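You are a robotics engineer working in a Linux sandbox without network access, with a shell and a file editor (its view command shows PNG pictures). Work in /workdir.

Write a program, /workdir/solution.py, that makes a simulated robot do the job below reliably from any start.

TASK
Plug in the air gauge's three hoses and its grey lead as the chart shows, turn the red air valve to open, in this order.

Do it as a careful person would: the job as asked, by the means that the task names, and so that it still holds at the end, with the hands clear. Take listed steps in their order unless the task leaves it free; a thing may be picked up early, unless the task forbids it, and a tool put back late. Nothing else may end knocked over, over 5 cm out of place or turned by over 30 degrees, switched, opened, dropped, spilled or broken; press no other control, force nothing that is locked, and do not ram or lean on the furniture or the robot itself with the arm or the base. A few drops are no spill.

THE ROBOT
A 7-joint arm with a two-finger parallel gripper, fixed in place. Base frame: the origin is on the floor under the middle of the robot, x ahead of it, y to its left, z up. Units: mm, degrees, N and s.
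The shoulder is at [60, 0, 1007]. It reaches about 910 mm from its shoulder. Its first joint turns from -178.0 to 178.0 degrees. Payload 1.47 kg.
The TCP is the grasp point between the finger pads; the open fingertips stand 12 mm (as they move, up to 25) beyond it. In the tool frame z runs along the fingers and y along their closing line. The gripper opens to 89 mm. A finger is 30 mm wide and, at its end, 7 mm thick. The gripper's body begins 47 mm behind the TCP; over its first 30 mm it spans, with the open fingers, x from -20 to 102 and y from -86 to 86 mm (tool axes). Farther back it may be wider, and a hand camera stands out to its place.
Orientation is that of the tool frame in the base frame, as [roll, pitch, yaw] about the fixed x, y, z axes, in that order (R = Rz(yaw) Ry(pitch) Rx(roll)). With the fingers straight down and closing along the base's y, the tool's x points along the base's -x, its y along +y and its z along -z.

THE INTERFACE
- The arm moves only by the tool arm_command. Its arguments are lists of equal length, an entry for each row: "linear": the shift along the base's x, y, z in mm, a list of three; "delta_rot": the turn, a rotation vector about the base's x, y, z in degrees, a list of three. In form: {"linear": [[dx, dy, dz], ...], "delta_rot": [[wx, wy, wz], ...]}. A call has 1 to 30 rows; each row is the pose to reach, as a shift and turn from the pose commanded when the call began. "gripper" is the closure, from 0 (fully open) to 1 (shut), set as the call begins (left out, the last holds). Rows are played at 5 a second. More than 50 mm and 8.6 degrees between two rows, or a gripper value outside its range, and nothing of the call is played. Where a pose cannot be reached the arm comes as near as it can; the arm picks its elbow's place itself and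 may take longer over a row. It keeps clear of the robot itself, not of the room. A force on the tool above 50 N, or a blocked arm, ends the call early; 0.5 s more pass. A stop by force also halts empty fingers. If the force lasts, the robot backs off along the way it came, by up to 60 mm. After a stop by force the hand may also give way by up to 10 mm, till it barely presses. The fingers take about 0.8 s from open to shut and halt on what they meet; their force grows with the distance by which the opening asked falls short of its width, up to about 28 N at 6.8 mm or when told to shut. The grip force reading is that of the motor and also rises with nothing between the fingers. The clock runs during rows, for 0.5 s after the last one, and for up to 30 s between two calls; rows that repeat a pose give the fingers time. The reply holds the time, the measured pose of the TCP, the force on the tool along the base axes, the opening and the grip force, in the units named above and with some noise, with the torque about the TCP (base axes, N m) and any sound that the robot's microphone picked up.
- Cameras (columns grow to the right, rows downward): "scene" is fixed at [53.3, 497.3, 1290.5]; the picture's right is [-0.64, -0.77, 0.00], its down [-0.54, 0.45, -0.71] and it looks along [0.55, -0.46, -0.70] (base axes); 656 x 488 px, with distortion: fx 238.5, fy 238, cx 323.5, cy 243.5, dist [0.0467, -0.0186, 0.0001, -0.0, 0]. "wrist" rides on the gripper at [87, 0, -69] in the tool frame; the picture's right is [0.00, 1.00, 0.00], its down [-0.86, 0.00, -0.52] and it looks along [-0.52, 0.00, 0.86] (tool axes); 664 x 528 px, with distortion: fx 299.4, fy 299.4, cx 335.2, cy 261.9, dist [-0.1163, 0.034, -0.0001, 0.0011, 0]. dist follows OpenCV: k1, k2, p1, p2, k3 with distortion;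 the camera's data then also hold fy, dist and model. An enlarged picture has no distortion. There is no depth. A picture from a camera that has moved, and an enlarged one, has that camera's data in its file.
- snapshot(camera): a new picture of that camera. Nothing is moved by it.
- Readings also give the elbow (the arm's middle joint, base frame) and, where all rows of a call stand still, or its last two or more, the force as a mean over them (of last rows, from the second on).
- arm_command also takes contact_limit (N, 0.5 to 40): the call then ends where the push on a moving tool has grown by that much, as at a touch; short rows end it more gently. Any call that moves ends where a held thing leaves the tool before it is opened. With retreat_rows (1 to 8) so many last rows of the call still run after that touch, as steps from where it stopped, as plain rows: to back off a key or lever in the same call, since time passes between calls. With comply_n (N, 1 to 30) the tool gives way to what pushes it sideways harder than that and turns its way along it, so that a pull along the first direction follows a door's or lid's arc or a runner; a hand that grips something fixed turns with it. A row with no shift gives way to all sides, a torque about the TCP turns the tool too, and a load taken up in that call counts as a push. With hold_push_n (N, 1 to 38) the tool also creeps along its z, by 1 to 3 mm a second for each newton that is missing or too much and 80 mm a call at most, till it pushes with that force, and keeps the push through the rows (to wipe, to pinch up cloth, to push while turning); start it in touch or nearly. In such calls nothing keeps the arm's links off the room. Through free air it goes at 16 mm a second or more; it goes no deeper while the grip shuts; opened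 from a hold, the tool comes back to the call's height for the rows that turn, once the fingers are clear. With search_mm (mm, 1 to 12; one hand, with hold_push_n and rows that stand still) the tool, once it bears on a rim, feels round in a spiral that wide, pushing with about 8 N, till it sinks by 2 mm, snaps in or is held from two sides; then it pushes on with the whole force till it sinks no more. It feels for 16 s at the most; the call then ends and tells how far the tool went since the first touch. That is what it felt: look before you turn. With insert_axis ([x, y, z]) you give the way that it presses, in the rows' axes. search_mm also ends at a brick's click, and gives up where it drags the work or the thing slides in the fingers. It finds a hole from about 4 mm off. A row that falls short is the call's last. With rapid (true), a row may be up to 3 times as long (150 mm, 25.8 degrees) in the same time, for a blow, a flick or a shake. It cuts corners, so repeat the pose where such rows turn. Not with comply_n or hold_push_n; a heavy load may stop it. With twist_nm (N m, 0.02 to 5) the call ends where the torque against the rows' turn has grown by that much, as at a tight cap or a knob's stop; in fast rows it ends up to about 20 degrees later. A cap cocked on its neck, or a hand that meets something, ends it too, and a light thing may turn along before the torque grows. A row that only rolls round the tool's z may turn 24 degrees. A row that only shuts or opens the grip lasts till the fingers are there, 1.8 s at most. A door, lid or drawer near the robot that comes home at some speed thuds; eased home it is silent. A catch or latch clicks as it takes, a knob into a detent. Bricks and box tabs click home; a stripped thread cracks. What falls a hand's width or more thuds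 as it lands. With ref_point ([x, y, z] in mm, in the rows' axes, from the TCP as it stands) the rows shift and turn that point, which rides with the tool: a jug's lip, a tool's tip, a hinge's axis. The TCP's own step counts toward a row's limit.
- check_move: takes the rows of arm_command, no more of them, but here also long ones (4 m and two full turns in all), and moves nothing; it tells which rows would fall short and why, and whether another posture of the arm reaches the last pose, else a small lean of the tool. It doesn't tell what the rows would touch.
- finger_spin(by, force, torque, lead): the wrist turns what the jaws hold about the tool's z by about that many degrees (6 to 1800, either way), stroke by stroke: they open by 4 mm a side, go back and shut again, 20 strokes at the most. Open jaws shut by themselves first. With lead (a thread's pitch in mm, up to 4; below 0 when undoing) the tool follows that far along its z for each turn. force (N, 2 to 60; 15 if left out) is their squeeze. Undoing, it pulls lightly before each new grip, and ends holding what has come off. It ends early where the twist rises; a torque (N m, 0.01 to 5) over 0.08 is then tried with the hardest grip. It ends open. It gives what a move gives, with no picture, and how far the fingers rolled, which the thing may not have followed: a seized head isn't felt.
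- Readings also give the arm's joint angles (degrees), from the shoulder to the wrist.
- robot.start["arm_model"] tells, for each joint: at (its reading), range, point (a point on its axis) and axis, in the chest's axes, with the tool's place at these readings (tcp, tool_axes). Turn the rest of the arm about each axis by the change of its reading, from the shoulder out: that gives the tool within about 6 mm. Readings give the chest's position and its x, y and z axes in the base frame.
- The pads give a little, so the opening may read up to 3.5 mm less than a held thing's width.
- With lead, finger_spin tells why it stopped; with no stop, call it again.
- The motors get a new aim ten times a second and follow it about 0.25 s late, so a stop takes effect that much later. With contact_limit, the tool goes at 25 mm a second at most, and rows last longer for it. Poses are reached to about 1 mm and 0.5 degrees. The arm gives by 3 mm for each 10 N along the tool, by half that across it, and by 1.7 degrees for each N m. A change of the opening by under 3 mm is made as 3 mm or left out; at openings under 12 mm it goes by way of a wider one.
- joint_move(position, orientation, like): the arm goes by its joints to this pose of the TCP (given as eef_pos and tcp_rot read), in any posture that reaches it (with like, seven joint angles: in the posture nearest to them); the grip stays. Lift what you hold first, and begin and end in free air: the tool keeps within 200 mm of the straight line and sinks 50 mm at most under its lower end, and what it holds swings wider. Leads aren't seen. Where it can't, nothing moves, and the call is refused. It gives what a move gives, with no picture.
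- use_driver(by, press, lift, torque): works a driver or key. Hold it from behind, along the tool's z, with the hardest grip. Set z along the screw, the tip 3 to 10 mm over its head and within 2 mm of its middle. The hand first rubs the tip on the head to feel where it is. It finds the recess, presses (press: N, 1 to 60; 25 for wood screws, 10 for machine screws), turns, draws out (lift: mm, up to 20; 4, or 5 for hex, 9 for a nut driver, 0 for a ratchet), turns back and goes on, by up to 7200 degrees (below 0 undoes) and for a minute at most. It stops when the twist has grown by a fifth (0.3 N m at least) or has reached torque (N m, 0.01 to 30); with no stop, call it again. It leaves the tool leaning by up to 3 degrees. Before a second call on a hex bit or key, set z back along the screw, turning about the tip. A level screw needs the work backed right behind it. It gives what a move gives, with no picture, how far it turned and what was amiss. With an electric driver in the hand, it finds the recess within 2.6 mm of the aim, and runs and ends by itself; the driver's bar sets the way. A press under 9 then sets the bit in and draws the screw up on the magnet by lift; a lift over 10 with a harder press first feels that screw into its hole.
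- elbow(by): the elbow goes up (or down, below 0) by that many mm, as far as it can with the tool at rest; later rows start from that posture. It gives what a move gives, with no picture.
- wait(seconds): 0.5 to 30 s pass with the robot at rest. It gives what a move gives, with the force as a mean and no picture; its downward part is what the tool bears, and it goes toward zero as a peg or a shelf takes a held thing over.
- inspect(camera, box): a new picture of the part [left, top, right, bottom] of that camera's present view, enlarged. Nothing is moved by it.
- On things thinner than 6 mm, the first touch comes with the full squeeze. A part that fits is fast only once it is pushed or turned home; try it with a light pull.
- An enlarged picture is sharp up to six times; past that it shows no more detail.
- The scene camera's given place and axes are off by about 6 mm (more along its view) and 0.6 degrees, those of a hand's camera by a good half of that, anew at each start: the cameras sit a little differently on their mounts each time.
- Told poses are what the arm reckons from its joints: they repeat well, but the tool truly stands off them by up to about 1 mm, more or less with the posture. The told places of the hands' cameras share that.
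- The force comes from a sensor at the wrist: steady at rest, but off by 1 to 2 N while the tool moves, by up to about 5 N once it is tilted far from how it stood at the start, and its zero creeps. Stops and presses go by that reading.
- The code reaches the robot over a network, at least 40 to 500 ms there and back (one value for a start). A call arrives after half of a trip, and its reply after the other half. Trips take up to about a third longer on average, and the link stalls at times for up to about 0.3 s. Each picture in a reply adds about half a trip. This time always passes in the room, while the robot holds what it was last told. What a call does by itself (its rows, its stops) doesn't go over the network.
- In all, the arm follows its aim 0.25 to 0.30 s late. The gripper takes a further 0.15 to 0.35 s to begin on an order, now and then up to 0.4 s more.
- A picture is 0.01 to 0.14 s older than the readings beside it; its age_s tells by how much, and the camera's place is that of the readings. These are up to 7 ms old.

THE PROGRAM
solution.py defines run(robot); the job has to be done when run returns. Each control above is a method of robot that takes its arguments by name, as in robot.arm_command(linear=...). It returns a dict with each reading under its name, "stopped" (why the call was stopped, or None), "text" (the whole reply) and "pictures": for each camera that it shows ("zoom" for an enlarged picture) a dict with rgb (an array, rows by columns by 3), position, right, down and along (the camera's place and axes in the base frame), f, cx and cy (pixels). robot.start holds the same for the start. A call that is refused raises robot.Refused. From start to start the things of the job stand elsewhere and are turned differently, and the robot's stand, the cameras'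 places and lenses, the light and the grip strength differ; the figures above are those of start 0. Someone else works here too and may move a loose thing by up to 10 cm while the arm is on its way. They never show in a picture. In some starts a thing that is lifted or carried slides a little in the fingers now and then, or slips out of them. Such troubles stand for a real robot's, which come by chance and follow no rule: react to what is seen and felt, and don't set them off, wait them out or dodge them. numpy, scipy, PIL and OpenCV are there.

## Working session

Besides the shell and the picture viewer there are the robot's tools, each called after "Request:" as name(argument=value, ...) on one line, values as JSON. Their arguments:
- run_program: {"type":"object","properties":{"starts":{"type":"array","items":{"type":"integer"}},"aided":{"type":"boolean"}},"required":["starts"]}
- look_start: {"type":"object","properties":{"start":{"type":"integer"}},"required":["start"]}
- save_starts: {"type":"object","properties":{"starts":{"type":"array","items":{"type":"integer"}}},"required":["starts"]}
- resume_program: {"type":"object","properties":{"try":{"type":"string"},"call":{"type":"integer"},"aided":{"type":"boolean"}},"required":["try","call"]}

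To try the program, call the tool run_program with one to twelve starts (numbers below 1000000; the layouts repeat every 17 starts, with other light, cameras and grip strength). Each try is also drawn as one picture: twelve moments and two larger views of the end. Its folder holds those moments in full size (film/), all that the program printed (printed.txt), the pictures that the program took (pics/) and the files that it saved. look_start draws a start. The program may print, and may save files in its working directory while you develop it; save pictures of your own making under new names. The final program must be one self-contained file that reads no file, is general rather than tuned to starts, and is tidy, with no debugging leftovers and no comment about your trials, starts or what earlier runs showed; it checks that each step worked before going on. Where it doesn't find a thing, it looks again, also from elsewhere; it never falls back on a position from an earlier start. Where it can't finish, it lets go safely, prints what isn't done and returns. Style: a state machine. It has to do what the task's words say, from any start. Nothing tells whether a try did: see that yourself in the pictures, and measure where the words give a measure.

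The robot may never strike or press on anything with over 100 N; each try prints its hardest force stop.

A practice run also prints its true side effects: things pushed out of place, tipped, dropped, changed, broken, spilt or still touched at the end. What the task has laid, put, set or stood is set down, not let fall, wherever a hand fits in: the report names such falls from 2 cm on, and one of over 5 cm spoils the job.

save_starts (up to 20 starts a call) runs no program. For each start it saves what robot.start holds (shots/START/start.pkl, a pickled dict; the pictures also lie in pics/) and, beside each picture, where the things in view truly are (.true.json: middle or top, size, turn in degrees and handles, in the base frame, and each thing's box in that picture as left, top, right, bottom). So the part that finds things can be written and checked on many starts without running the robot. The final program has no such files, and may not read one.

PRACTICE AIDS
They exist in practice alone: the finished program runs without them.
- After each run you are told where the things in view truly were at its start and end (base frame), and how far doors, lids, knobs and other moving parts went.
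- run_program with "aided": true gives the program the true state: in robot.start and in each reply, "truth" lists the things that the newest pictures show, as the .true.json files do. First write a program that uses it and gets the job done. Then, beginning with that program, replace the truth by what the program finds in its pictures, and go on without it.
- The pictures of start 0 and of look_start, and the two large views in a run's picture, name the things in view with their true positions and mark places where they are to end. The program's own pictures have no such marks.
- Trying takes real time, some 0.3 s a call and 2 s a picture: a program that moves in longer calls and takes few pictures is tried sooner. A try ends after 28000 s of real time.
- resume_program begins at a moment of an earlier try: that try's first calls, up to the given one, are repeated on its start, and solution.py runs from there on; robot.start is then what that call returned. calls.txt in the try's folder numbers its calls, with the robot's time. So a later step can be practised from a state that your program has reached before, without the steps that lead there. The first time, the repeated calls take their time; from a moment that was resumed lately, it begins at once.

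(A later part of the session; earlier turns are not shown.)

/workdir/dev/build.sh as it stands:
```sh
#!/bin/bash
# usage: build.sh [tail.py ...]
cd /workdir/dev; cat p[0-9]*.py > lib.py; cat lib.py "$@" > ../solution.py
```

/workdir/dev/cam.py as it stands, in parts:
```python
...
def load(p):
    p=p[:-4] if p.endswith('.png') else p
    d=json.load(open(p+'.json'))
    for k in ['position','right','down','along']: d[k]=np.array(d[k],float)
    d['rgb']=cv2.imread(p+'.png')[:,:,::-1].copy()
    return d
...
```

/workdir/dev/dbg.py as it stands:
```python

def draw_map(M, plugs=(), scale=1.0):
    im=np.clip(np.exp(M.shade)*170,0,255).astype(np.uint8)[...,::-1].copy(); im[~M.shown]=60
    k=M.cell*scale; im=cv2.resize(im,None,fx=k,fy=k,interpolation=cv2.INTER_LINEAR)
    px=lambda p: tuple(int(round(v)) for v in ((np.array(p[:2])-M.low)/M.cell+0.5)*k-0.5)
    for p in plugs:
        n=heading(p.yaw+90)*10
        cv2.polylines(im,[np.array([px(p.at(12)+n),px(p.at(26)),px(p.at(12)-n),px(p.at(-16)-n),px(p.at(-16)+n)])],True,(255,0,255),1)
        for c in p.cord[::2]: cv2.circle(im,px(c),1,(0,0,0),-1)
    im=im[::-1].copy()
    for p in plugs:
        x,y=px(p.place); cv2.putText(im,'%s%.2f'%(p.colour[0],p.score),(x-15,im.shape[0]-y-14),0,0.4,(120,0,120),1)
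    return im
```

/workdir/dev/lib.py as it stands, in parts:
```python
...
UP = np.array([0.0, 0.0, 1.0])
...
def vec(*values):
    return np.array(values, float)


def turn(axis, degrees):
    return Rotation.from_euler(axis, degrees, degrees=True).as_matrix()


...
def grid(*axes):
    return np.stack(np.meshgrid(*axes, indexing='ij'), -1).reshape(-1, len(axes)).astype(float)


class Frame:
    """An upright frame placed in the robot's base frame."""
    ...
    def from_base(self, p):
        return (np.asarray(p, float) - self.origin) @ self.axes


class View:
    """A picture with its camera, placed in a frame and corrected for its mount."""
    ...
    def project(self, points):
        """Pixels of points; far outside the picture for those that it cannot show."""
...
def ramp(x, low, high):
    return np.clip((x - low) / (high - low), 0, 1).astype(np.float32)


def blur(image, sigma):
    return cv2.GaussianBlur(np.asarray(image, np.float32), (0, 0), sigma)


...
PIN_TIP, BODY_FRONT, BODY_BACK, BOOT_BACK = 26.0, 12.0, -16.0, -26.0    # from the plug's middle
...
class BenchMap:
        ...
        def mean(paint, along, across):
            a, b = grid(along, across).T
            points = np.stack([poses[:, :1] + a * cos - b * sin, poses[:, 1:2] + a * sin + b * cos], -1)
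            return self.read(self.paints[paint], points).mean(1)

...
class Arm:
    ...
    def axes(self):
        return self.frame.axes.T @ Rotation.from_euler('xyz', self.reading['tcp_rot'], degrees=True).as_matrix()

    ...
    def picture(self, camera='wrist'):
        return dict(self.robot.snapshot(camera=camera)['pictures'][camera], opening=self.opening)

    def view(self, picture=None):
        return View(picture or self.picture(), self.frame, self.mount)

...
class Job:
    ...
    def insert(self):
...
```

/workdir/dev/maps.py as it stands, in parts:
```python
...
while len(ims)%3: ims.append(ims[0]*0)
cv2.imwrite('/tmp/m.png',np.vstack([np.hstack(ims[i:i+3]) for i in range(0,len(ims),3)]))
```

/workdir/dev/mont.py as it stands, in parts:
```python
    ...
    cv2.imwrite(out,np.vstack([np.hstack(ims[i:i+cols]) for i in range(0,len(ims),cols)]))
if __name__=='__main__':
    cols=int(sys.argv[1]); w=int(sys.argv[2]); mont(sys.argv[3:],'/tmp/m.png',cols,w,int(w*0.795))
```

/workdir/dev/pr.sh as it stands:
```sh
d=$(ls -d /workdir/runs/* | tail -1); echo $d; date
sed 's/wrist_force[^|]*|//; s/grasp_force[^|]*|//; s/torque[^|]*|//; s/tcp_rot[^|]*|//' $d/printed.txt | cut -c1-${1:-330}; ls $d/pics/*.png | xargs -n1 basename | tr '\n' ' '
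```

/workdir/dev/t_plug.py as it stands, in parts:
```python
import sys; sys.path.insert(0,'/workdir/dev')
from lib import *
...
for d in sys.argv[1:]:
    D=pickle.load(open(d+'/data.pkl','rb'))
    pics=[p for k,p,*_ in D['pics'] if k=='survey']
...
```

```bash
cd /workdir
cat > dev/inhand_data.py <<'E'
import sys; sys.path.insert(0,'/workdir/dev')
from lib import *
import cam,pickle,glob,os
def samples(runs):
    out=[]
    for d in runs:
        D=pickle.load(open(d+'/data.pkl','rb')); Z=sorted(glob.glob(d+'/pics/*.png'),key=lambda f:int(os.path.basename(f).split('_')[0]))[2:]
        assert abs(len(Z)-len(D))<=0,(len(Z),len(D))
        for f,i in zip(Z,D):
            if 'zoom' in f and i['held'] is not None:
                fr=Frame(*i['frame']); m=i['tip']+i['axes']@i['held']
                T=[t for t in i['truth'] if 'plug' in t['name'] and i['colour'] in t['name']]
                if T: out.append(dict(i,file=f,fr=fr,t=min(T,key=lambda t:np.linalg.norm(fr.from_base(t['centre'])-m))))
    return out
if __name__=='__main__':
    S=samples(sorted(glob.glob('/workdir/runs/013*'))); print(len(S))
    pick=[(7,76),(7,81),(7,122),(7,127),(7,176),(7,181),(1,388),(1,30),(1,277),(1,183),(7,446),(1,503)]
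    ims=[]
    for s,n in pick:
        x=min((x for x in S if 'start%d/'%s in x['file']),key=lambda x:abs(x['n']-n))
        im=cv2.imread(x['file']); im=cv2.resize(im,(480,480),interpolation=cv2.INTER_AREA)[:,80:400].copy(); cv2.putText(im,'%d/%d w%.1f t%s'%(s,x['n'],x['opening'],x['t']['tilt']),(4,14),0,0.5,(255,0,255),1); ims.append(im)
    print(cv2.imread(x['file']).shape)
    cv2.imwrite('/tmp/m.png',np.vstack([np.hstack(ims[:6]),np.hstack(ims[6:])]))
E
python3 dev/inhand_data.py
```

```text
179
(524, 664, 3)
```

View /tmp/m.png

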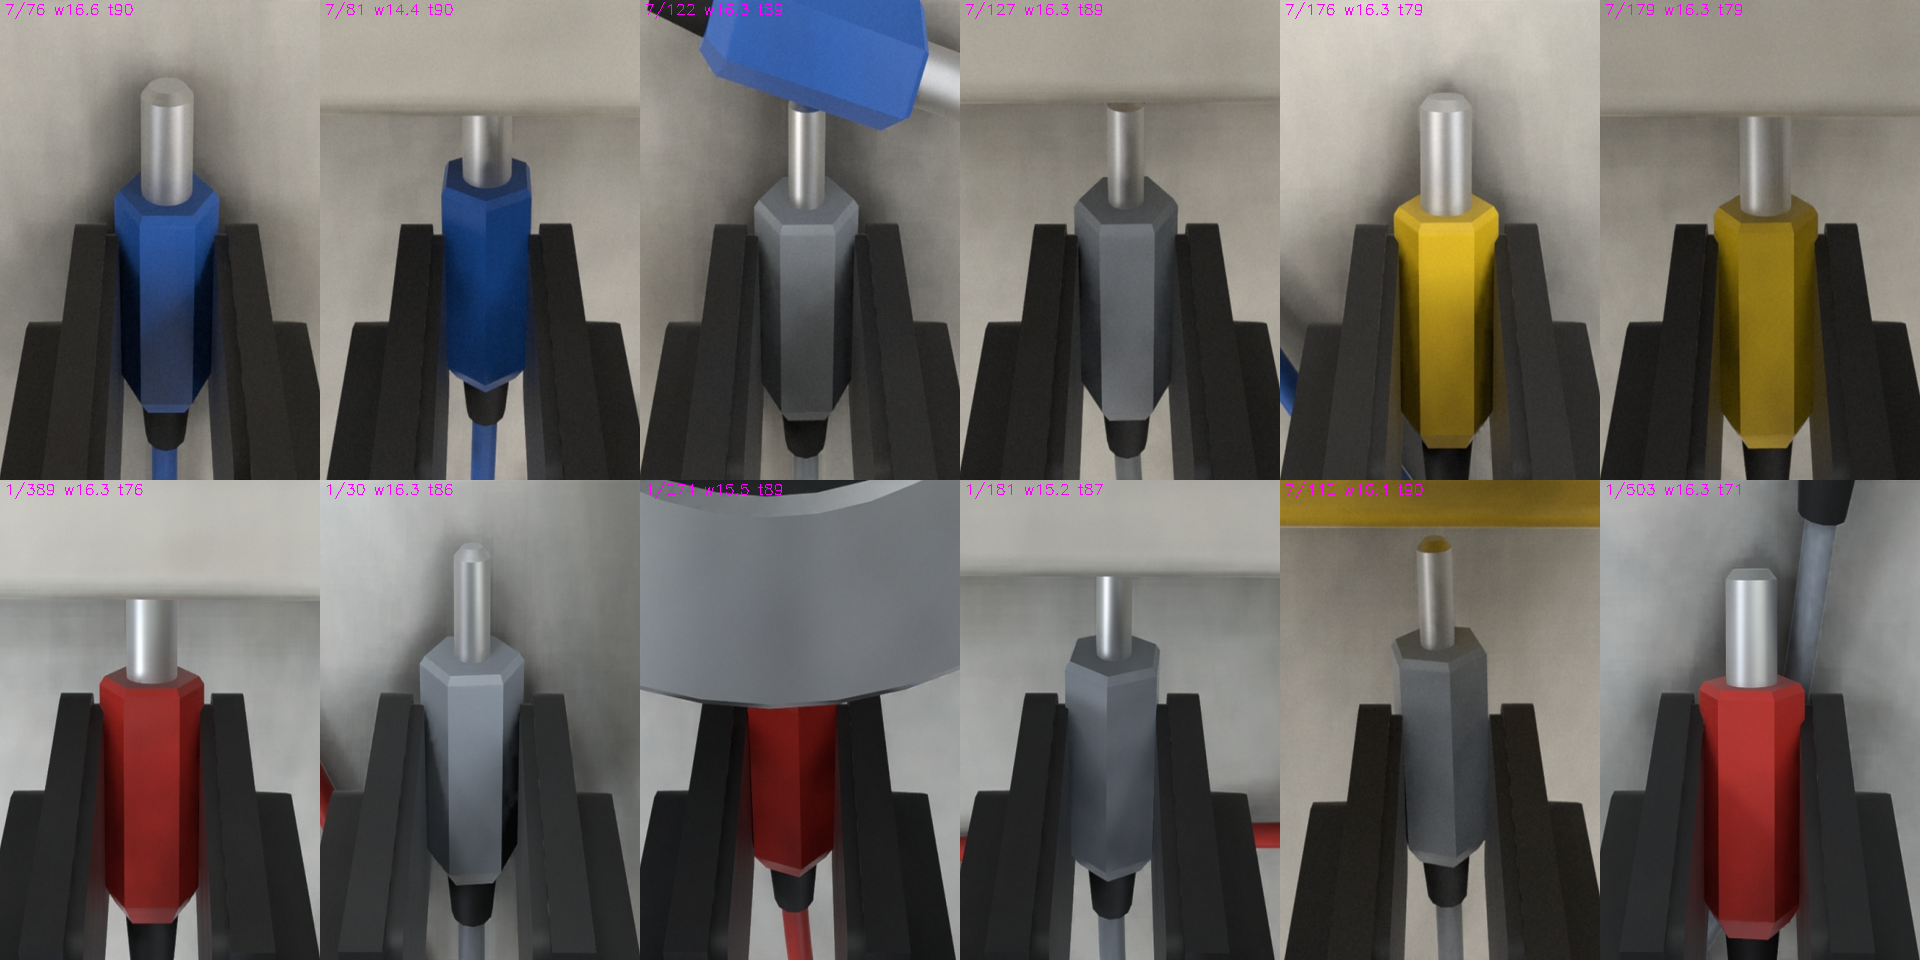

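```bash
cd /workdir; cat > dev/p4z_inhand.py <<'E'

# ---------------------------------------------------------------- the plug in the fingers

SHAPE = dict(R=8.5, c=0.9, cr=0.9, back=-16.0, pin=4.0, gpin=2.75, tip=26.0, tc=1.5, tr=1.3, b0=4.3, b1=3.3, bend=-26.0)


def plug_edges(colour, S=SHAPE):
    """Points on a plug's edges in its own axes, with the edges' directions and the normals
    of the faces that meet there; the last array marks those that roll with the hexagon."""
    ahead, edges = vec(1, 0, 0), []

    def out(degrees):
        return vec(0, math.cos(math.radians(degrees)), math.sin(math.radians(degrees)))

    def line(a, b, count, first, second, rolls):
        edges.extend((a + (b - a) * (k + 0.5) / count, b - a, first, second, rolls) for k in range(count))

    def arc(along, radius, degrees):
        edges.extend((along * ahead + radius * out(d), out(d + 90), UP, UP, False) for d in degrees)

    for d in range(0, 360, 60):
        line((S['back'] + 3) * ahead + S['R'] * out(d), 10 * ahead + S['R'] * out(d), 8, out(d - 30), out(d + 30), True)
        for along, radius, count, normal in ((BODY_FRONT, S['R'] - S['cr'], 3, ahead),
                                             (BODY_FRONT - S['c'], S['R'], 3, out(d + 30)),
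                                             (S['back'], S['R'] - S['cr'], 6, out(d + 30))):
            line(along * ahead + radius * out(d), along * ahead + radius * out(d + 60), count, normal, normal, True)
    pin = S['gpin'] if colour == 'grey' else S['pin']
    for d in (0, 180):
        line(14 * ahead + pin * out(d), 23 * ahead + pin * out(d), 7, UP, UP, False)
        line(-21 * ahead + (S['b0'] + S['b1']) / 2 * out(d), S['bend'] * ahead + S['b1'] * out(d), 3, UP, UP, False)
    arc(BODY_FRONT, pin, range(30, 151, 20))
    arc(S['tip'] - S['tc'], pin, range(30, 151, 20))
    arc(S['tip'], pin - S['tr'], range(230, 311, 20))
    arc(S['bend'], S['b1'], range(30, 151, 15))
    return [np.array(column) for column in zip(*edges)]


class EdgeFit:
    """Scores poses of a held plug by the edges in an enlarged wrist picture.  A pose is the
    middle in the tool's axes from the fingertips, the tool pitch at which the plug is level,
    its skew and its roll."""

    def __init__(self, view, tip, axes, colour):
        self.view, self.tip, self.axes, self.edges = view, tip, axes, plug_edges(colour)
        self.image = np.log(view.rgb.astype(np.float32) + 12)
        self.eye = axes.T @ (view.place - tip)

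    def sharpen(self, sigma):
        smooth = blur(self.image, sigma)
        du, dv = cv2.Sobel(smooth, -1, 1, 0) * sigma / 8, cv2.Sobel(smooth, -1, 0, 1) * sigma / 8
        tensor = np.stack([(du * du).sum(2), (du * dv).sum(2), (dv * dv).sum(2)], -1)
        size = 2 * round(1.5 * sigma) + 1
        strongest = blur(cv2.dilate(np.sqrt(tensor[..., 0] + tensor[..., 2]), np.ones((size, size), np.uint8)), sigma)
        self.tensor = tensor / (strongest[..., None] + 0.04) ** 2

    def scores(self, poses):
        points, ways, first, second, rolls = self.edges
        level = np.diag([1, -1, -1]) @ Rotation.from_euler('YZ', poses[:, 3:5], degrees=True).as_matrix()
        rolled = level @ Rotation.from_euler('x', poses[:, 5:], degrees=True).as_matrix()

        def placed(vectors):
            return np.where(rolls[:, None], vectors @ rolled.transpose(0, 2, 1), vectors @ level.transpose(0, 2, 1))

        offsets = placed(points)
        at = poses[:, None, :3] + offsets
        sight = self.eye - at
        sight /= np.linalg.norm(sight, axis=-1, keepdims=True)
        shown = ramp(np.maximum((placed(first) * sight).sum(-1), (placed(second) * sight).sum(-1)), 0.0, 0.2)
        _, across, up = np.moveaxis(offsets @ level, -1, 0)
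        shown *= 1 - rolls * (up < 0) * (1 - ramp(np.abs(across), 4, 5))
        pixels = self.view.project(self.tip + at @ self.axes.T)
        along = self.view.project(self.tip + (at + 0.01 * placed(ways)) @ self.axes.T) - pixels
        u, v = np.moveaxis(along / np.linalg.norm(along, axis=-1, keepdims=True), -1, 0)
        uu, uv, vv = (ndimage.map_coordinates(self.tensor[..., k], [pixels[..., 1], pixels[..., 0]], order=1)
                      for k in range(3))
        strength = np.sqrt(np.maximum(uu * v * v - 2 * uv * u * v + vv * u * u, 0))
        return (shown * strength).sum(1) / shown.sum(1)

    def best(self, guess):
        """The pose near the guess that fits best, and its score."""
        deeper = (guess[:3] - self.eye) / np.linalg.norm(guess[:3] - self.eye)
        moves = np.zeros((6, 6))
        moves[0, :3], moves[1, :3], moves[2, :3] = np.cross((0, 1, 0), deeper), deeper, (0, 1, 0)
        moves[3:, 3:] = np.eye(3)
        self.sharpen(4.0)
        poses = guess + grid(np.arange(-9, 9.1, 1), (-4, 0, 4), (0,), np.arange(-12, 19, 5), (0,), (0, 15, 30, 45)) @ moves
        poses = poses[np.argsort(-self.scores(poses))[:6]]
        scatter = np.random.default_rng(0).normal(size=(12, 60, 6)) * (0.4, 1.5, 0.3, 2.5, 1.0, 5.0) @ moves
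        for sigma, spread, keep in ((3.0, 1.0, 3), (2.0, 0.6, 1), (1.4, 0.3, 1)):
            self.sharpen(sigma)
            for k, steps in enumerate(scatter):
                trials = poses[:, None] + np.r_[steps, -steps] * spread * 0.92 ** k
                scores = self.scores(trials.reshape(-1, 6)).reshape(len(poses), -1)
                poses = np.take_along_axis(trials, np.argsort(-scores)[:, :10, None], 1).mean(1)
            poses = poses[np.argsort(-self.scores(poses))[:keep]]
        return poses[0], float(self.scores(poses)[0])
E
dev/build.sh dbg.py x_full.py; cat > dev/t_hand.py <<'E'
import sys; sys.path.insert(0,'/workdir/dev')
from inhand_data import *
import time
def setup(x):
    v=View(cam.load(x['file']),x['fr'],x['mount']); E=EdgeFit(v,x['tip'],x['axes'],x['colour'])
    pitch=math.degrees(math.asin(x['axes'][2,0]))
    tm=x['axes'].T@(x['fr'].from_base(x['t']['centre'])-x['tip'])
    return E,np.r_[x['held'],pitch,0,0],tm,pitch
def draw(E,p):
    im=E.view.rgb[...,::-1].copy(); pts,_,f1,f2,rolls=E.edges
    L=np.diag([1,-1,-1])@Rotation.from_euler('YZ',p[3:5],degrees=True).as_matrix(); R=L@turn('x',p[5])
    for q,r,a,b in zip(pts,rolls,f1,f2):
        M=R if r else L; at=p[:3]+M@q
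        if max((M@a)@(E.eye-at),(M@b)@(E.eye-at))>0: cv2.circle(im,tuple(np.round(E.view.project(E.tip+E.axes@at)*8).astype(int)),10,(255,0,255),-1,cv2.LINE_AA,3)
    return im
if __name__=='__main__':
    S=samples(sorted(glob.glob('/workdir/runs/013*'))); ims=[]
    for s,n in [(7,76),(7,81),(7,122),(7,176),(1,30),(1,181),(7,442),(1,503),(3,47),(6,76),(6,221),(3,176),(6,162),(3,90)]:
        x=min((x for x in S if 'start%d/'%s in x['file']),key=lambda x:abs(x['n']-n))
        E,g,tm,pitch=setup(x); t=time.time(); p,sc=E.best(g)
        print(s,x['n'],x['colour'],np.round(p,1),round(sc,2),'truth',np.round(tm,1),round(pitch+90-x['t']['tilt'],1),'t',round(time.time()-t,1))
        ims.append(draw(E,p)[:,200:470])
    cv2.imwrite('/tmp/m.png',np.vstack([np.hstack(ims[:7]),np.hstack(ims[7:14])]))
E
python3 dev/t_hand.py
```

```text
7 76 blue [ 7.8  1.  -4.9 10.3 -0.1 29.7] 0.52 truth [ 8.7  0.2 -3.3] 9.3 t 1.1
7 81 blue [ 4.9 -0.6  1.5  9.9 -0.6 29.2] 0.51 truth [8.4 0.7 1.4] 9.2 t 1.1
7 122 grey [ 8.6 -1.  -5.2  9.7 -0.   0.7] 0.59 truth [ 6.6 -0.7 -3.4] 9.9 t 1.2
7 176 yellow [ 8.5  0.3 -6.2  4.2  0.5 48.1] 0.42 truth [ 6.9  0.3 -6.7] 20.0 t 1.1
1 30 grey [ 8.6  0.7 -4.4 13.8 -0.   4.9] 0.57 truth [ 8.4  0.2 -3. ] 12.9 t 1.0
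1 181 grey [ 5.5  0.9 -1.3 10.2 -0.8 24.2] 0.45 truth [ 7.7  0.3 -1.9] 12.2 t 1.1
7 442 grey [ 9.9 -1.7 -2.6 12.3  2.8 41.8] 0.49 truth [ 8.2 -0.6  0.9] 14.1 t 1.0
1 503 red [ 7.1  0.7 -9.6 27.3 -0.1 -4.2] 0.55 truth [ 6.6 -0.2 -8.7] 28.0 t 1.0
3 47 red [ 3.8  0.2  2.8  8.9 -0.2 19.9] 0.44 truth [ 6.1 -1.6 -0.9] 9.0 t 1.0
6 76 red [ 9.7  0.5 -4.3  8.1  0.9 35.9] 0.44 truth [ 8.8  0.1 -3.1] 8.8 t 1.0
6 221 grey [ 6.7 -1.  -3.4  9.1  0.4  0.3] 0.55 truth [ 7.5 -0.2 -3.3] 8.9 t 1.2
3 176 grey [ 7.9  0.8 -3.1  9.3 -0.3 -0.5] 0.55 truth [ 9.5  0.4 -2.7] 9.0 t 1.1
6 162 yellow [ 7.  -0.8 -2.8  9.7  0.  -0.8] 0.63 truth [ 8.3  0.2 -3. ] 9.1 t 1.1
3 90 blue [ 7.6 -0.7 -3.1  9.6 -0.3 -0.2] 0.64 truth [ 5.9 -0.8 -3.4] 9.3 t 1.1
```

View /tmp/m.png

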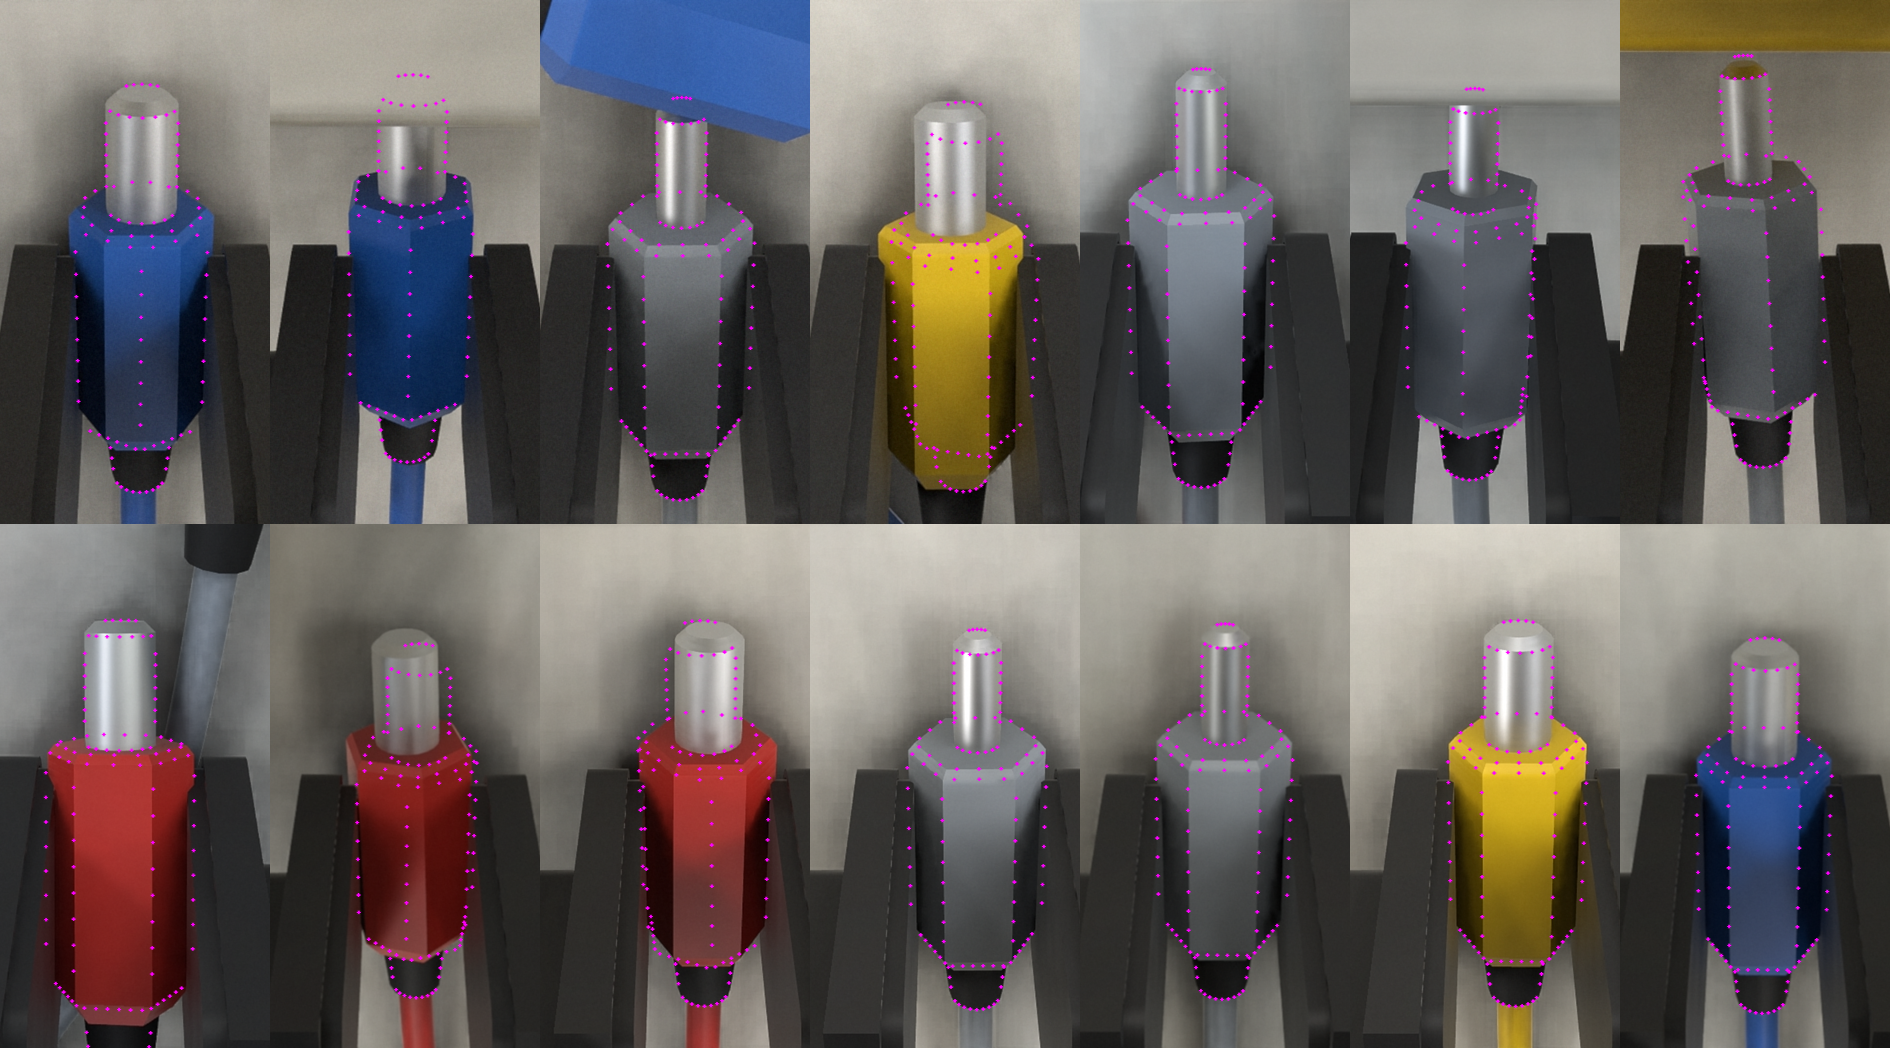

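```bash
cd /workdir && ls && ls dev runs && wc -l dev/p*.py
```

```text
dev
pics
runs
shots
solution.py
start0
dev:
base0.py
build.sh
cam.py
dbg.py
frames.json
inhand_data.py
ins.py
lib.py
maps.py
mont.py
p1_geom.py
p2_bench.py
p3_survey.py
p4_plugs.py
p4z_inhand.py
p5_arm.py
p6_plan.py
p7_job.py
pr.sh
t_col.py
t_hand.py
t_plug.py
t_row.py
t_sock.py
x_cord.py
x_full.py
x_survey.py

runs:
002_start1
003_start1
004_start1
005_start1
006_start1
007_start5
008_start5
009_start13
010_start13
011_start3
011_start6
011_start7
011_start8
012_start3
012_start7
013_start1
013_start3
013_start6
013_start7
  143 dev/p1_geom.py
   73 dev/p2_bench.py
   83 dev/p3_survey.py
  146 dev/p4_plugs.py
   96 dev/p4z_inhand.py
  154 dev/p5_arm.py
  141 dev/p6_plan.py
  298 dev/p7_job.py
 1134 total
```

```bash
cd /workdir && cat dev/p1_geom.py dev/p2_bench.py dev/p3_survey.py
```

```text
"""Connect the air gauge as its chart shows, then open the air valve.

Lengths are in mm and angles in degrees.  The bench frame has its origin on the
bench top under the supply's socket, x to the right along the row of devices,
y from their fronts backwards and z up.
"""
import itertools
import math

import cv2
import numpy as np
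from scipy import ndimage
from scipy.optimize import least_squares, minimize
from scipy.spatial.transform import Rotation

UP = np.array([0.0, 0.0, 1.0])


# ---------------------------------------------------------------- geometry

def vec(*values):
    return np.array(values, float)


def turn(axis, degrees):
    return Rotation.from_euler(axis, degrees, degrees=True).as_matrix()


def from_rotvec(degrees):
    return Rotation.from_rotvec(degrees, degrees=True).as_matrix()


def to_rotvec(matrix):
    return Rotation.from_matrix(matrix).as_rotvec(degrees=True)


def heading(degrees):
    return vec(math.cos(math.radians(degrees)), math.sin(math.radians(degrees)), 0)


def bearing(v):
    return math.degrees(math.atan2(v[1], v[0]))


def wrap(degrees):
    return (degrees + 180.0) % 360.0 - 180.0


def attitude(yaw, pitch=0.0, roll=0.0):
    """Tool axes with the camera's side towards yaw.  Pitch points the fingers that
    way; roll, about the level line along yaw, points them to its left."""
    return turn('z', yaw) @ turn('x', roll) @ turn('y', -pitch) @ np.diag([1.0, -1.0, -1.0])


def grid(*axes):
    return np.stack(np.meshgrid(*axes, indexing='ij'), -1).reshape(-1, len(axes)).astype(float)


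class Frame:
    """An upright frame placed in the robot's base frame."""

    def __init__(self, origin=(0, 0, 0), yaw=0.0):
        self.origin, self.yaw, self.axes = np.array(origin, float), yaw, turn('z', yaw)

    def to_base(self, p):
        return np.asarray(p, float) @ self.axes.T + self.origin

    def from_base(self, p):
        return (np.asarray(p, float) - self.origin) @ self.axes


class View:
    """A picture with its camera, placed in a frame and corrected for its mount."""

    def __init__(self, picture, frame=None, mount=None):
        frame = frame or Frame()
        mount = np.zeros(6) if mount is None else mount
        self.picture, self.rgb = picture, picture['rgb']
        axes = np.array([picture['right'], picture['down'], picture['along']], float).T
        self.place = frame.from_base(np.asarray(picture['position']) + axes @ mount[:3])
        self.axes = frame.axes.T @ axes @ from_rotvec(mount[3:])
        self.focal = vec(picture['f'], picture.get('fy', picture['f']))
        self.centre = vec(picture['cx'], picture['cy'])
        self.dist = np.array(picture.get('dist', np.zeros(5)), float)

    def project(self, points):
        """Pixels of points; far outside the picture for those that it cannot show."""
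        c = (np.asarray(points, float) - self.place) @ self.axes
        depth = np.maximum(c[..., 2], 1e-3)
        x, y = c[..., 0] / depth, c[..., 1] / depth
        hidden = x * x + y * y > 3.5
        x, y = np.where(hidden, 0, x), np.where(hidden, 0, y)
        k1, k2, p1, p2, k3 = self.dist
        r2 = x * x + y * y
        radial = 1 + r2 * (k1 + r2 * (k2 + r2 * k3))
        pixels = np.stack([x * radial + 2 * p1 * x * y + p2 * (r2 + 2 * x * x),
                           y * radial + p1 * (r2 + 2 * y * y) + 2 * p2 * x * y], -1)
        return np.where(hidden[..., None], -1e4, pixels * self.focal + self.centre)

    def rays(self, pixels):
        matrix = np.array([[self.focal[0], 0, self.centre[0]],
                           [0, self.focal[1], self.centre[1]], [0, 0, 1]])
        flat = cv2.undistortPointsIter(np.array(pixels, float).reshape(-1, 1, 2), matrix, self.dist,
                                       None, None, (3, 30, 1e-8)).reshape(-1, 2)
        return np.c_[flat, np.ones(len(flat))] @ self.axes.T

    def on_plane(self, pixels, axis, level):
        rays = self.rays(pixels)
        return self.place + rays * ((level - self.place[axis]) / rays[:, axis])[:, None]

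    def shows(self, points, border=0):
        u, v = np.moveaxis(self.project(points), -1, 0)
        rows, columns = self.rgb.shape[:2]
        return (u >= border) & (v >= border) & (u <= columns - 1 - border) & (v <= rows - 1 - border)

    def sample(self, image, points):
        """The image's values at a rows x columns array of points; 0 outside."""
        pixels = self.project(points).astype(np.float32)
        return cv2.remap(image, pixels[..., 0], pixels[..., 1], cv2.INTER_LINEAR)

    def outline(self, points):
        """Mask of the convex body with these corners."""
        mask = np.zeros(self.rgb.shape[:2], np.uint8)
        pixels = self.project(points)
        pixels = pixels[pixels[:, 0] > -9e3]
        if len(pixels) > 2:
            cv2.fillConvexPoly(mask, cv2.convexHull(np.round(pixels * 8).astype(np.int32)), 1, shift=3)
        return mask > 0


def sheet(origin, across, down, columns, rows):
    """A rows x columns array of points on a plane."""
    return (np.asarray(origin, float) + np.arange(columns)[None, :, None] * np.asarray(across, float)
            + np.arange(rows)[:, None, None] * np.asarray(down, float))


def ramp(x, low, high):
    return np.clip((x - low) / (high - low), 0, 1).astype(np.float32)


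def blur(image, sigma):
    return cv2.GaussianBlur(np.asarray(image, np.float32), (0, 0), sigma)


# ---------------------------------------------------------------- the gauge's make

SOCKETS = {'supply OUT': 0.0, 'ring gauge IN': 100.0, 'readout AIR': 192.5, 'readout A': 247.5,
           'readout KEY': 302.5, 'readout B': 357.5, 'bore gauge IN': 450.0, 'palm button IN': 550.0}
SOCKET_HEIGHT = 40.0
VALVE = vec(0, 98, 89)
BOXES = np.array([          # x from, x to, y from, y to, top
    [-38, 38, 0, 131, 73], [-26, 26, 72, 124, 92], [59, 141, 0, 81, 73], [62, 138, 4, 80, 95],
    [162, 389, 0, 133, 73], [178, 367, 66, 150, 125], [178, 367, 80, 160, 190],
    [409, 491, 0, 81, 73], [438, 462, 29, 53, 126], [514, 586, 0, 71, 73], [522, 578, 8, 64, 92]], float)
MARKS = {                   # points on the devices' tops, by their colour
    'blue': [(-22, 14, 72), (22, 14, 72), (0, 36, 72), (-27, 120, 72), (28, 88, 72)],
    'red': [(0, 98, 88)],
    'dark': [(100, 42, 90), (419, 10, 72), (481, 10, 72), (419, 70, 72), (481, 70, 72)],
    'pale': [(180, 20, 72), (230, 35, 72), (275, 20, 72), (320, 35, 72), (370, 20, 72)],
    'green': [(550, 36, 90), (538, 36, 88), (562, 36, 88), (550, 24, 88), (550, 48, 88)],
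    'yellow': [(521, 6, 70), (579, 6, 70), (521, 64, 70), (579, 64, 70)]}


# ---------------------------------------------------------------- finding the row

def paint_maps(rgb):
    """How well each pixel fits each of the devices' paints, from 0 to 1."""
    image = blur(rgb, 0.7) + 6
    red, green, blue = np.moveaxis(np.log(image), -1, 0)
    light = image.mean(2) / np.percentile(image.mean(2), 70)
    plain = 1 - ramp(np.log(image.max(2) / image.min(2)), 0.25, 0.45)
    return {'blue': ramp(blue - red, 0.3, 0.6) * ramp(blue - green, 0.1, 0.25),
            'red': ramp(red - green, 0.45, 0.75),
            'green': ramp(green - red, 0.2, 0.45) * ramp(green - blue, 0.1, 0.3),
            'yellow': ramp(green - blue, 0.5, 0.85) * (1 - ramp(red - green, 0.35, 0.55)),
            'dark': (1 - ramp(light, 0.5, 0.75)) * plain,
            'pale': ramp(light, 0.55, 0.8) * plain}


def find_row(pictures):
    """The bench frame that puts the devices' paints where the pictures show them,
    and how well it does so, from 0 to 1."""
    views = [View(picture) for picture in pictures]
    paints = [paint_maps(view.rgb) for view in views]
    cell, reach = 10.0, 150

    def overhead(level):
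        plane = sheet((-reach * cell, -reach * cell, level), (cell, 0, 0), (0, cell, 0), 2 * reach, 2 * reach)
        return {name: blur(np.max([view.sample(maps[name], plane) for view, maps in zip(views, paints)], 0), 1.0)
                for name in MARKS}

    guesses = []
    for top in range(660, 841, 40):
        maps = overhead(top + 78)
        for yaw in range(0, 360, 3):
            score = 0
            for name, marks in MARKS.items():
                shifts = np.round(np.array(marks) @ turn('z', yaw).T / cell).astype(int) + reach // 2
                score = score + sum(maps[name][j:j + reach, i:i + reach] for i, j, _ in shifts) / len(marks)
            j, i = np.unravel_index(np.argmax(score), score.shape)
            guesses.append((score[j, i], ((i - reach // 2) * cell, (j - reach // 2) * cell, top, yaw)))

    def misfit(place, smooth):
        frame, total = Frame(place[:3], place[3]), 0.0
        for name, marks in MARKS.items():
            points = frame.to_base(marks)[None]
            seen = np.array([view.sample(maps[name], points)[0] for view, maps in zip(views, smooth)])
            total += 0.7 * seen.max(0).mean() + 0.3 * seen.mean()
        return -total / len(MARKS)

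    smooth = [{name: 0.5 * (blur(image, 1.0) + blur(image, 4.0)) for name, image in maps.items()} for maps in paints]
    fits = [minimize(misfit, guess, args=(smooth,), method='Nelder-Mead', options={
        'initial_simplex': np.vstack([guess, guess + np.diag([12, 12, 20, 2])]), 'xatol': 0.5, 'fatol': 1e-3})
        for _, guess in sorted(guesses, reverse=True)[:4]]
    best = min(fits, key=lambda fit: fit.fun).x
    return Frame(best[:3], wrap(best[3])), -misfit(best, paints)

# ---------------------------------------------------------------- sockets and camera

FINGERS_IN_VIEW = np.array([(-120, 300), (-112, 42), (-160, 42), (-235, 135), (-400, 215), (-400, 300)])


def unhidden(view):
    """The part of a wrist picture that the hand leaves free."""
    mask = np.ones(view.rgb.shape[:2], np.uint8)
    if view.picture.get('opening', 89) < 80:
        mask[round(view.centre[1]) + 22:] = 0
    for side in (1, -1):
        cv2.fillPoly(mask, [np.round(FINGERS_IN_VIEW * (side, 1) + view.centre).astype(np.int32)], 0)
    mask[-32:] = 0
    return mask


def disc_mean(image, inner, outer):
    span = np.arange(-math.ceil(outer), math.ceil(outer) + 1)
    radius = np.hypot(*np.meshgrid(span, span))
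    kernel = ramp(outer - radius, -0.5, 0.5) * (ramp(radius - inner, -0.5, 0.5) if inner else 1)
    return cv2.filter2D(image, -1, kernel / kernel.sum(), borderType=cv2.BORDER_REPLICATE)


def peak(score):
    """Column and row of the maximum to a fraction of a cell; None on the rim."""
    row, column = np.unravel_index(np.argmax(score), score.shape)
    if not (0 < row < score.shape[0] - 1 and 0 < column < score.shape[1] - 1):
        return None
    offsets = [(after - before) / (2 * (2 * top - before - after) + 1e-9)
               for before, top, after in (score[row, column - 1:column + 2], score[row - 1:row + 2, column])]
    return vec(column, row) + offsets


def spot_sockets(view, slack):
    """Pixels of the sockets, dark holes in brass nuts, that lie within slack of their places."""
    cell, left, high = 0.5, -60.0, 90.0
    face = sheet((left, 0, high), (cell, 0, 0), (0, 0, -cell), 1340, 200)
    free = cv2.erode(view.sample(unhidden(view), face), np.ones((37, 37), np.uint8)) > 0
    red, _, blue = np.moveaxis(view.sample(view.rgb.astype(np.float32), face) + 8, -1, 0)
    nut = disc_mean(red, 5.2 / cell, 7.6 / cell)
    hole = (nut - disc_mean(red, 0, 3.6 / cell)) / nut
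    brass = disc_mean((red - blue) / (red + blue), 5.2 / cell, 7.6 / cell)
    score = np.clip(hole, 0, 1) * ramp(brass, 0.1, 0.3) * free

    def window(x, shift, half):
        column, row = np.round(vec(x - left, high - SOCKET_HEIGHT) / cell + shift).astype(int)
        return slice(row - half, row + half + 1), slice(column - half, column + half + 1)

    half = round(slack / cell)
    joint = sum(ndimage.maximum_filter(score, 7)[window(x, 0, half)] for x in SOCKETS.values())
    shift = np.array(np.unravel_index(np.argmax(blur(joint, 2)), joint.shape)[::-1]) - half
    found = {}
    for name, x in SOCKETS.items():
        rows, columns = window(x, shift, 14)
        sight = view.place - vec(x, 0, SOCKET_HEIGHT)
        at = peak(score[rows, columns])
        if at is not None and score[rows, columns].max() > 0.22 and -sight[1] > 0.4 * np.linalg.norm(sight):
            column, row = at + (columns.start, rows.start)
            if free[int(row) - 2:int(row) + 3, int(column) - 2:int(column) + 3].all():
                found[name] = view.project(vec(left + column * cell, 0, high - row * cell))
    return found


def fit_bench(pictures, frame, mount, slack, top=None):
    """Bench frame and camera mount that put the sockets where all pictures show them.
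    Also gives the number of sightings that agree within 2 pixels."""
    seen = [(picture, spot_sockets(View(picture, frame, mount), slack)) for picture in pictures]
    seen = [(picture, np.array([(SOCKETS[name], 0, SOCKET_HEIGHT) for name in found]), np.array(list(found.values())))
            for picture, found in seen if found]
    if len(seen) < 3:
        return frame, mount, 0

    def offsets(guess):
        return np.vstack([View(picture, Frame(guess[:3], guess[3]), guess[4:]).project(places) - pixels
                          for picture, places, pixels in seen])

    def misfit(guess):
        touch = [] if top is None else [(guess[2] - top) / 0.4]
        return np.r_[offsets(guess).ravel(), guess[4:7] / 5, guess[7:] / 0.6, touch]

    best = least_squares(misfit, np.r_[frame.origin, frame.yaw, mount], loss='soft_l1').x
    return Frame(best[:3], best[3]), best[4:], int((np.linalg.norm(offsets(best), axis=1) < 2).sum())
```

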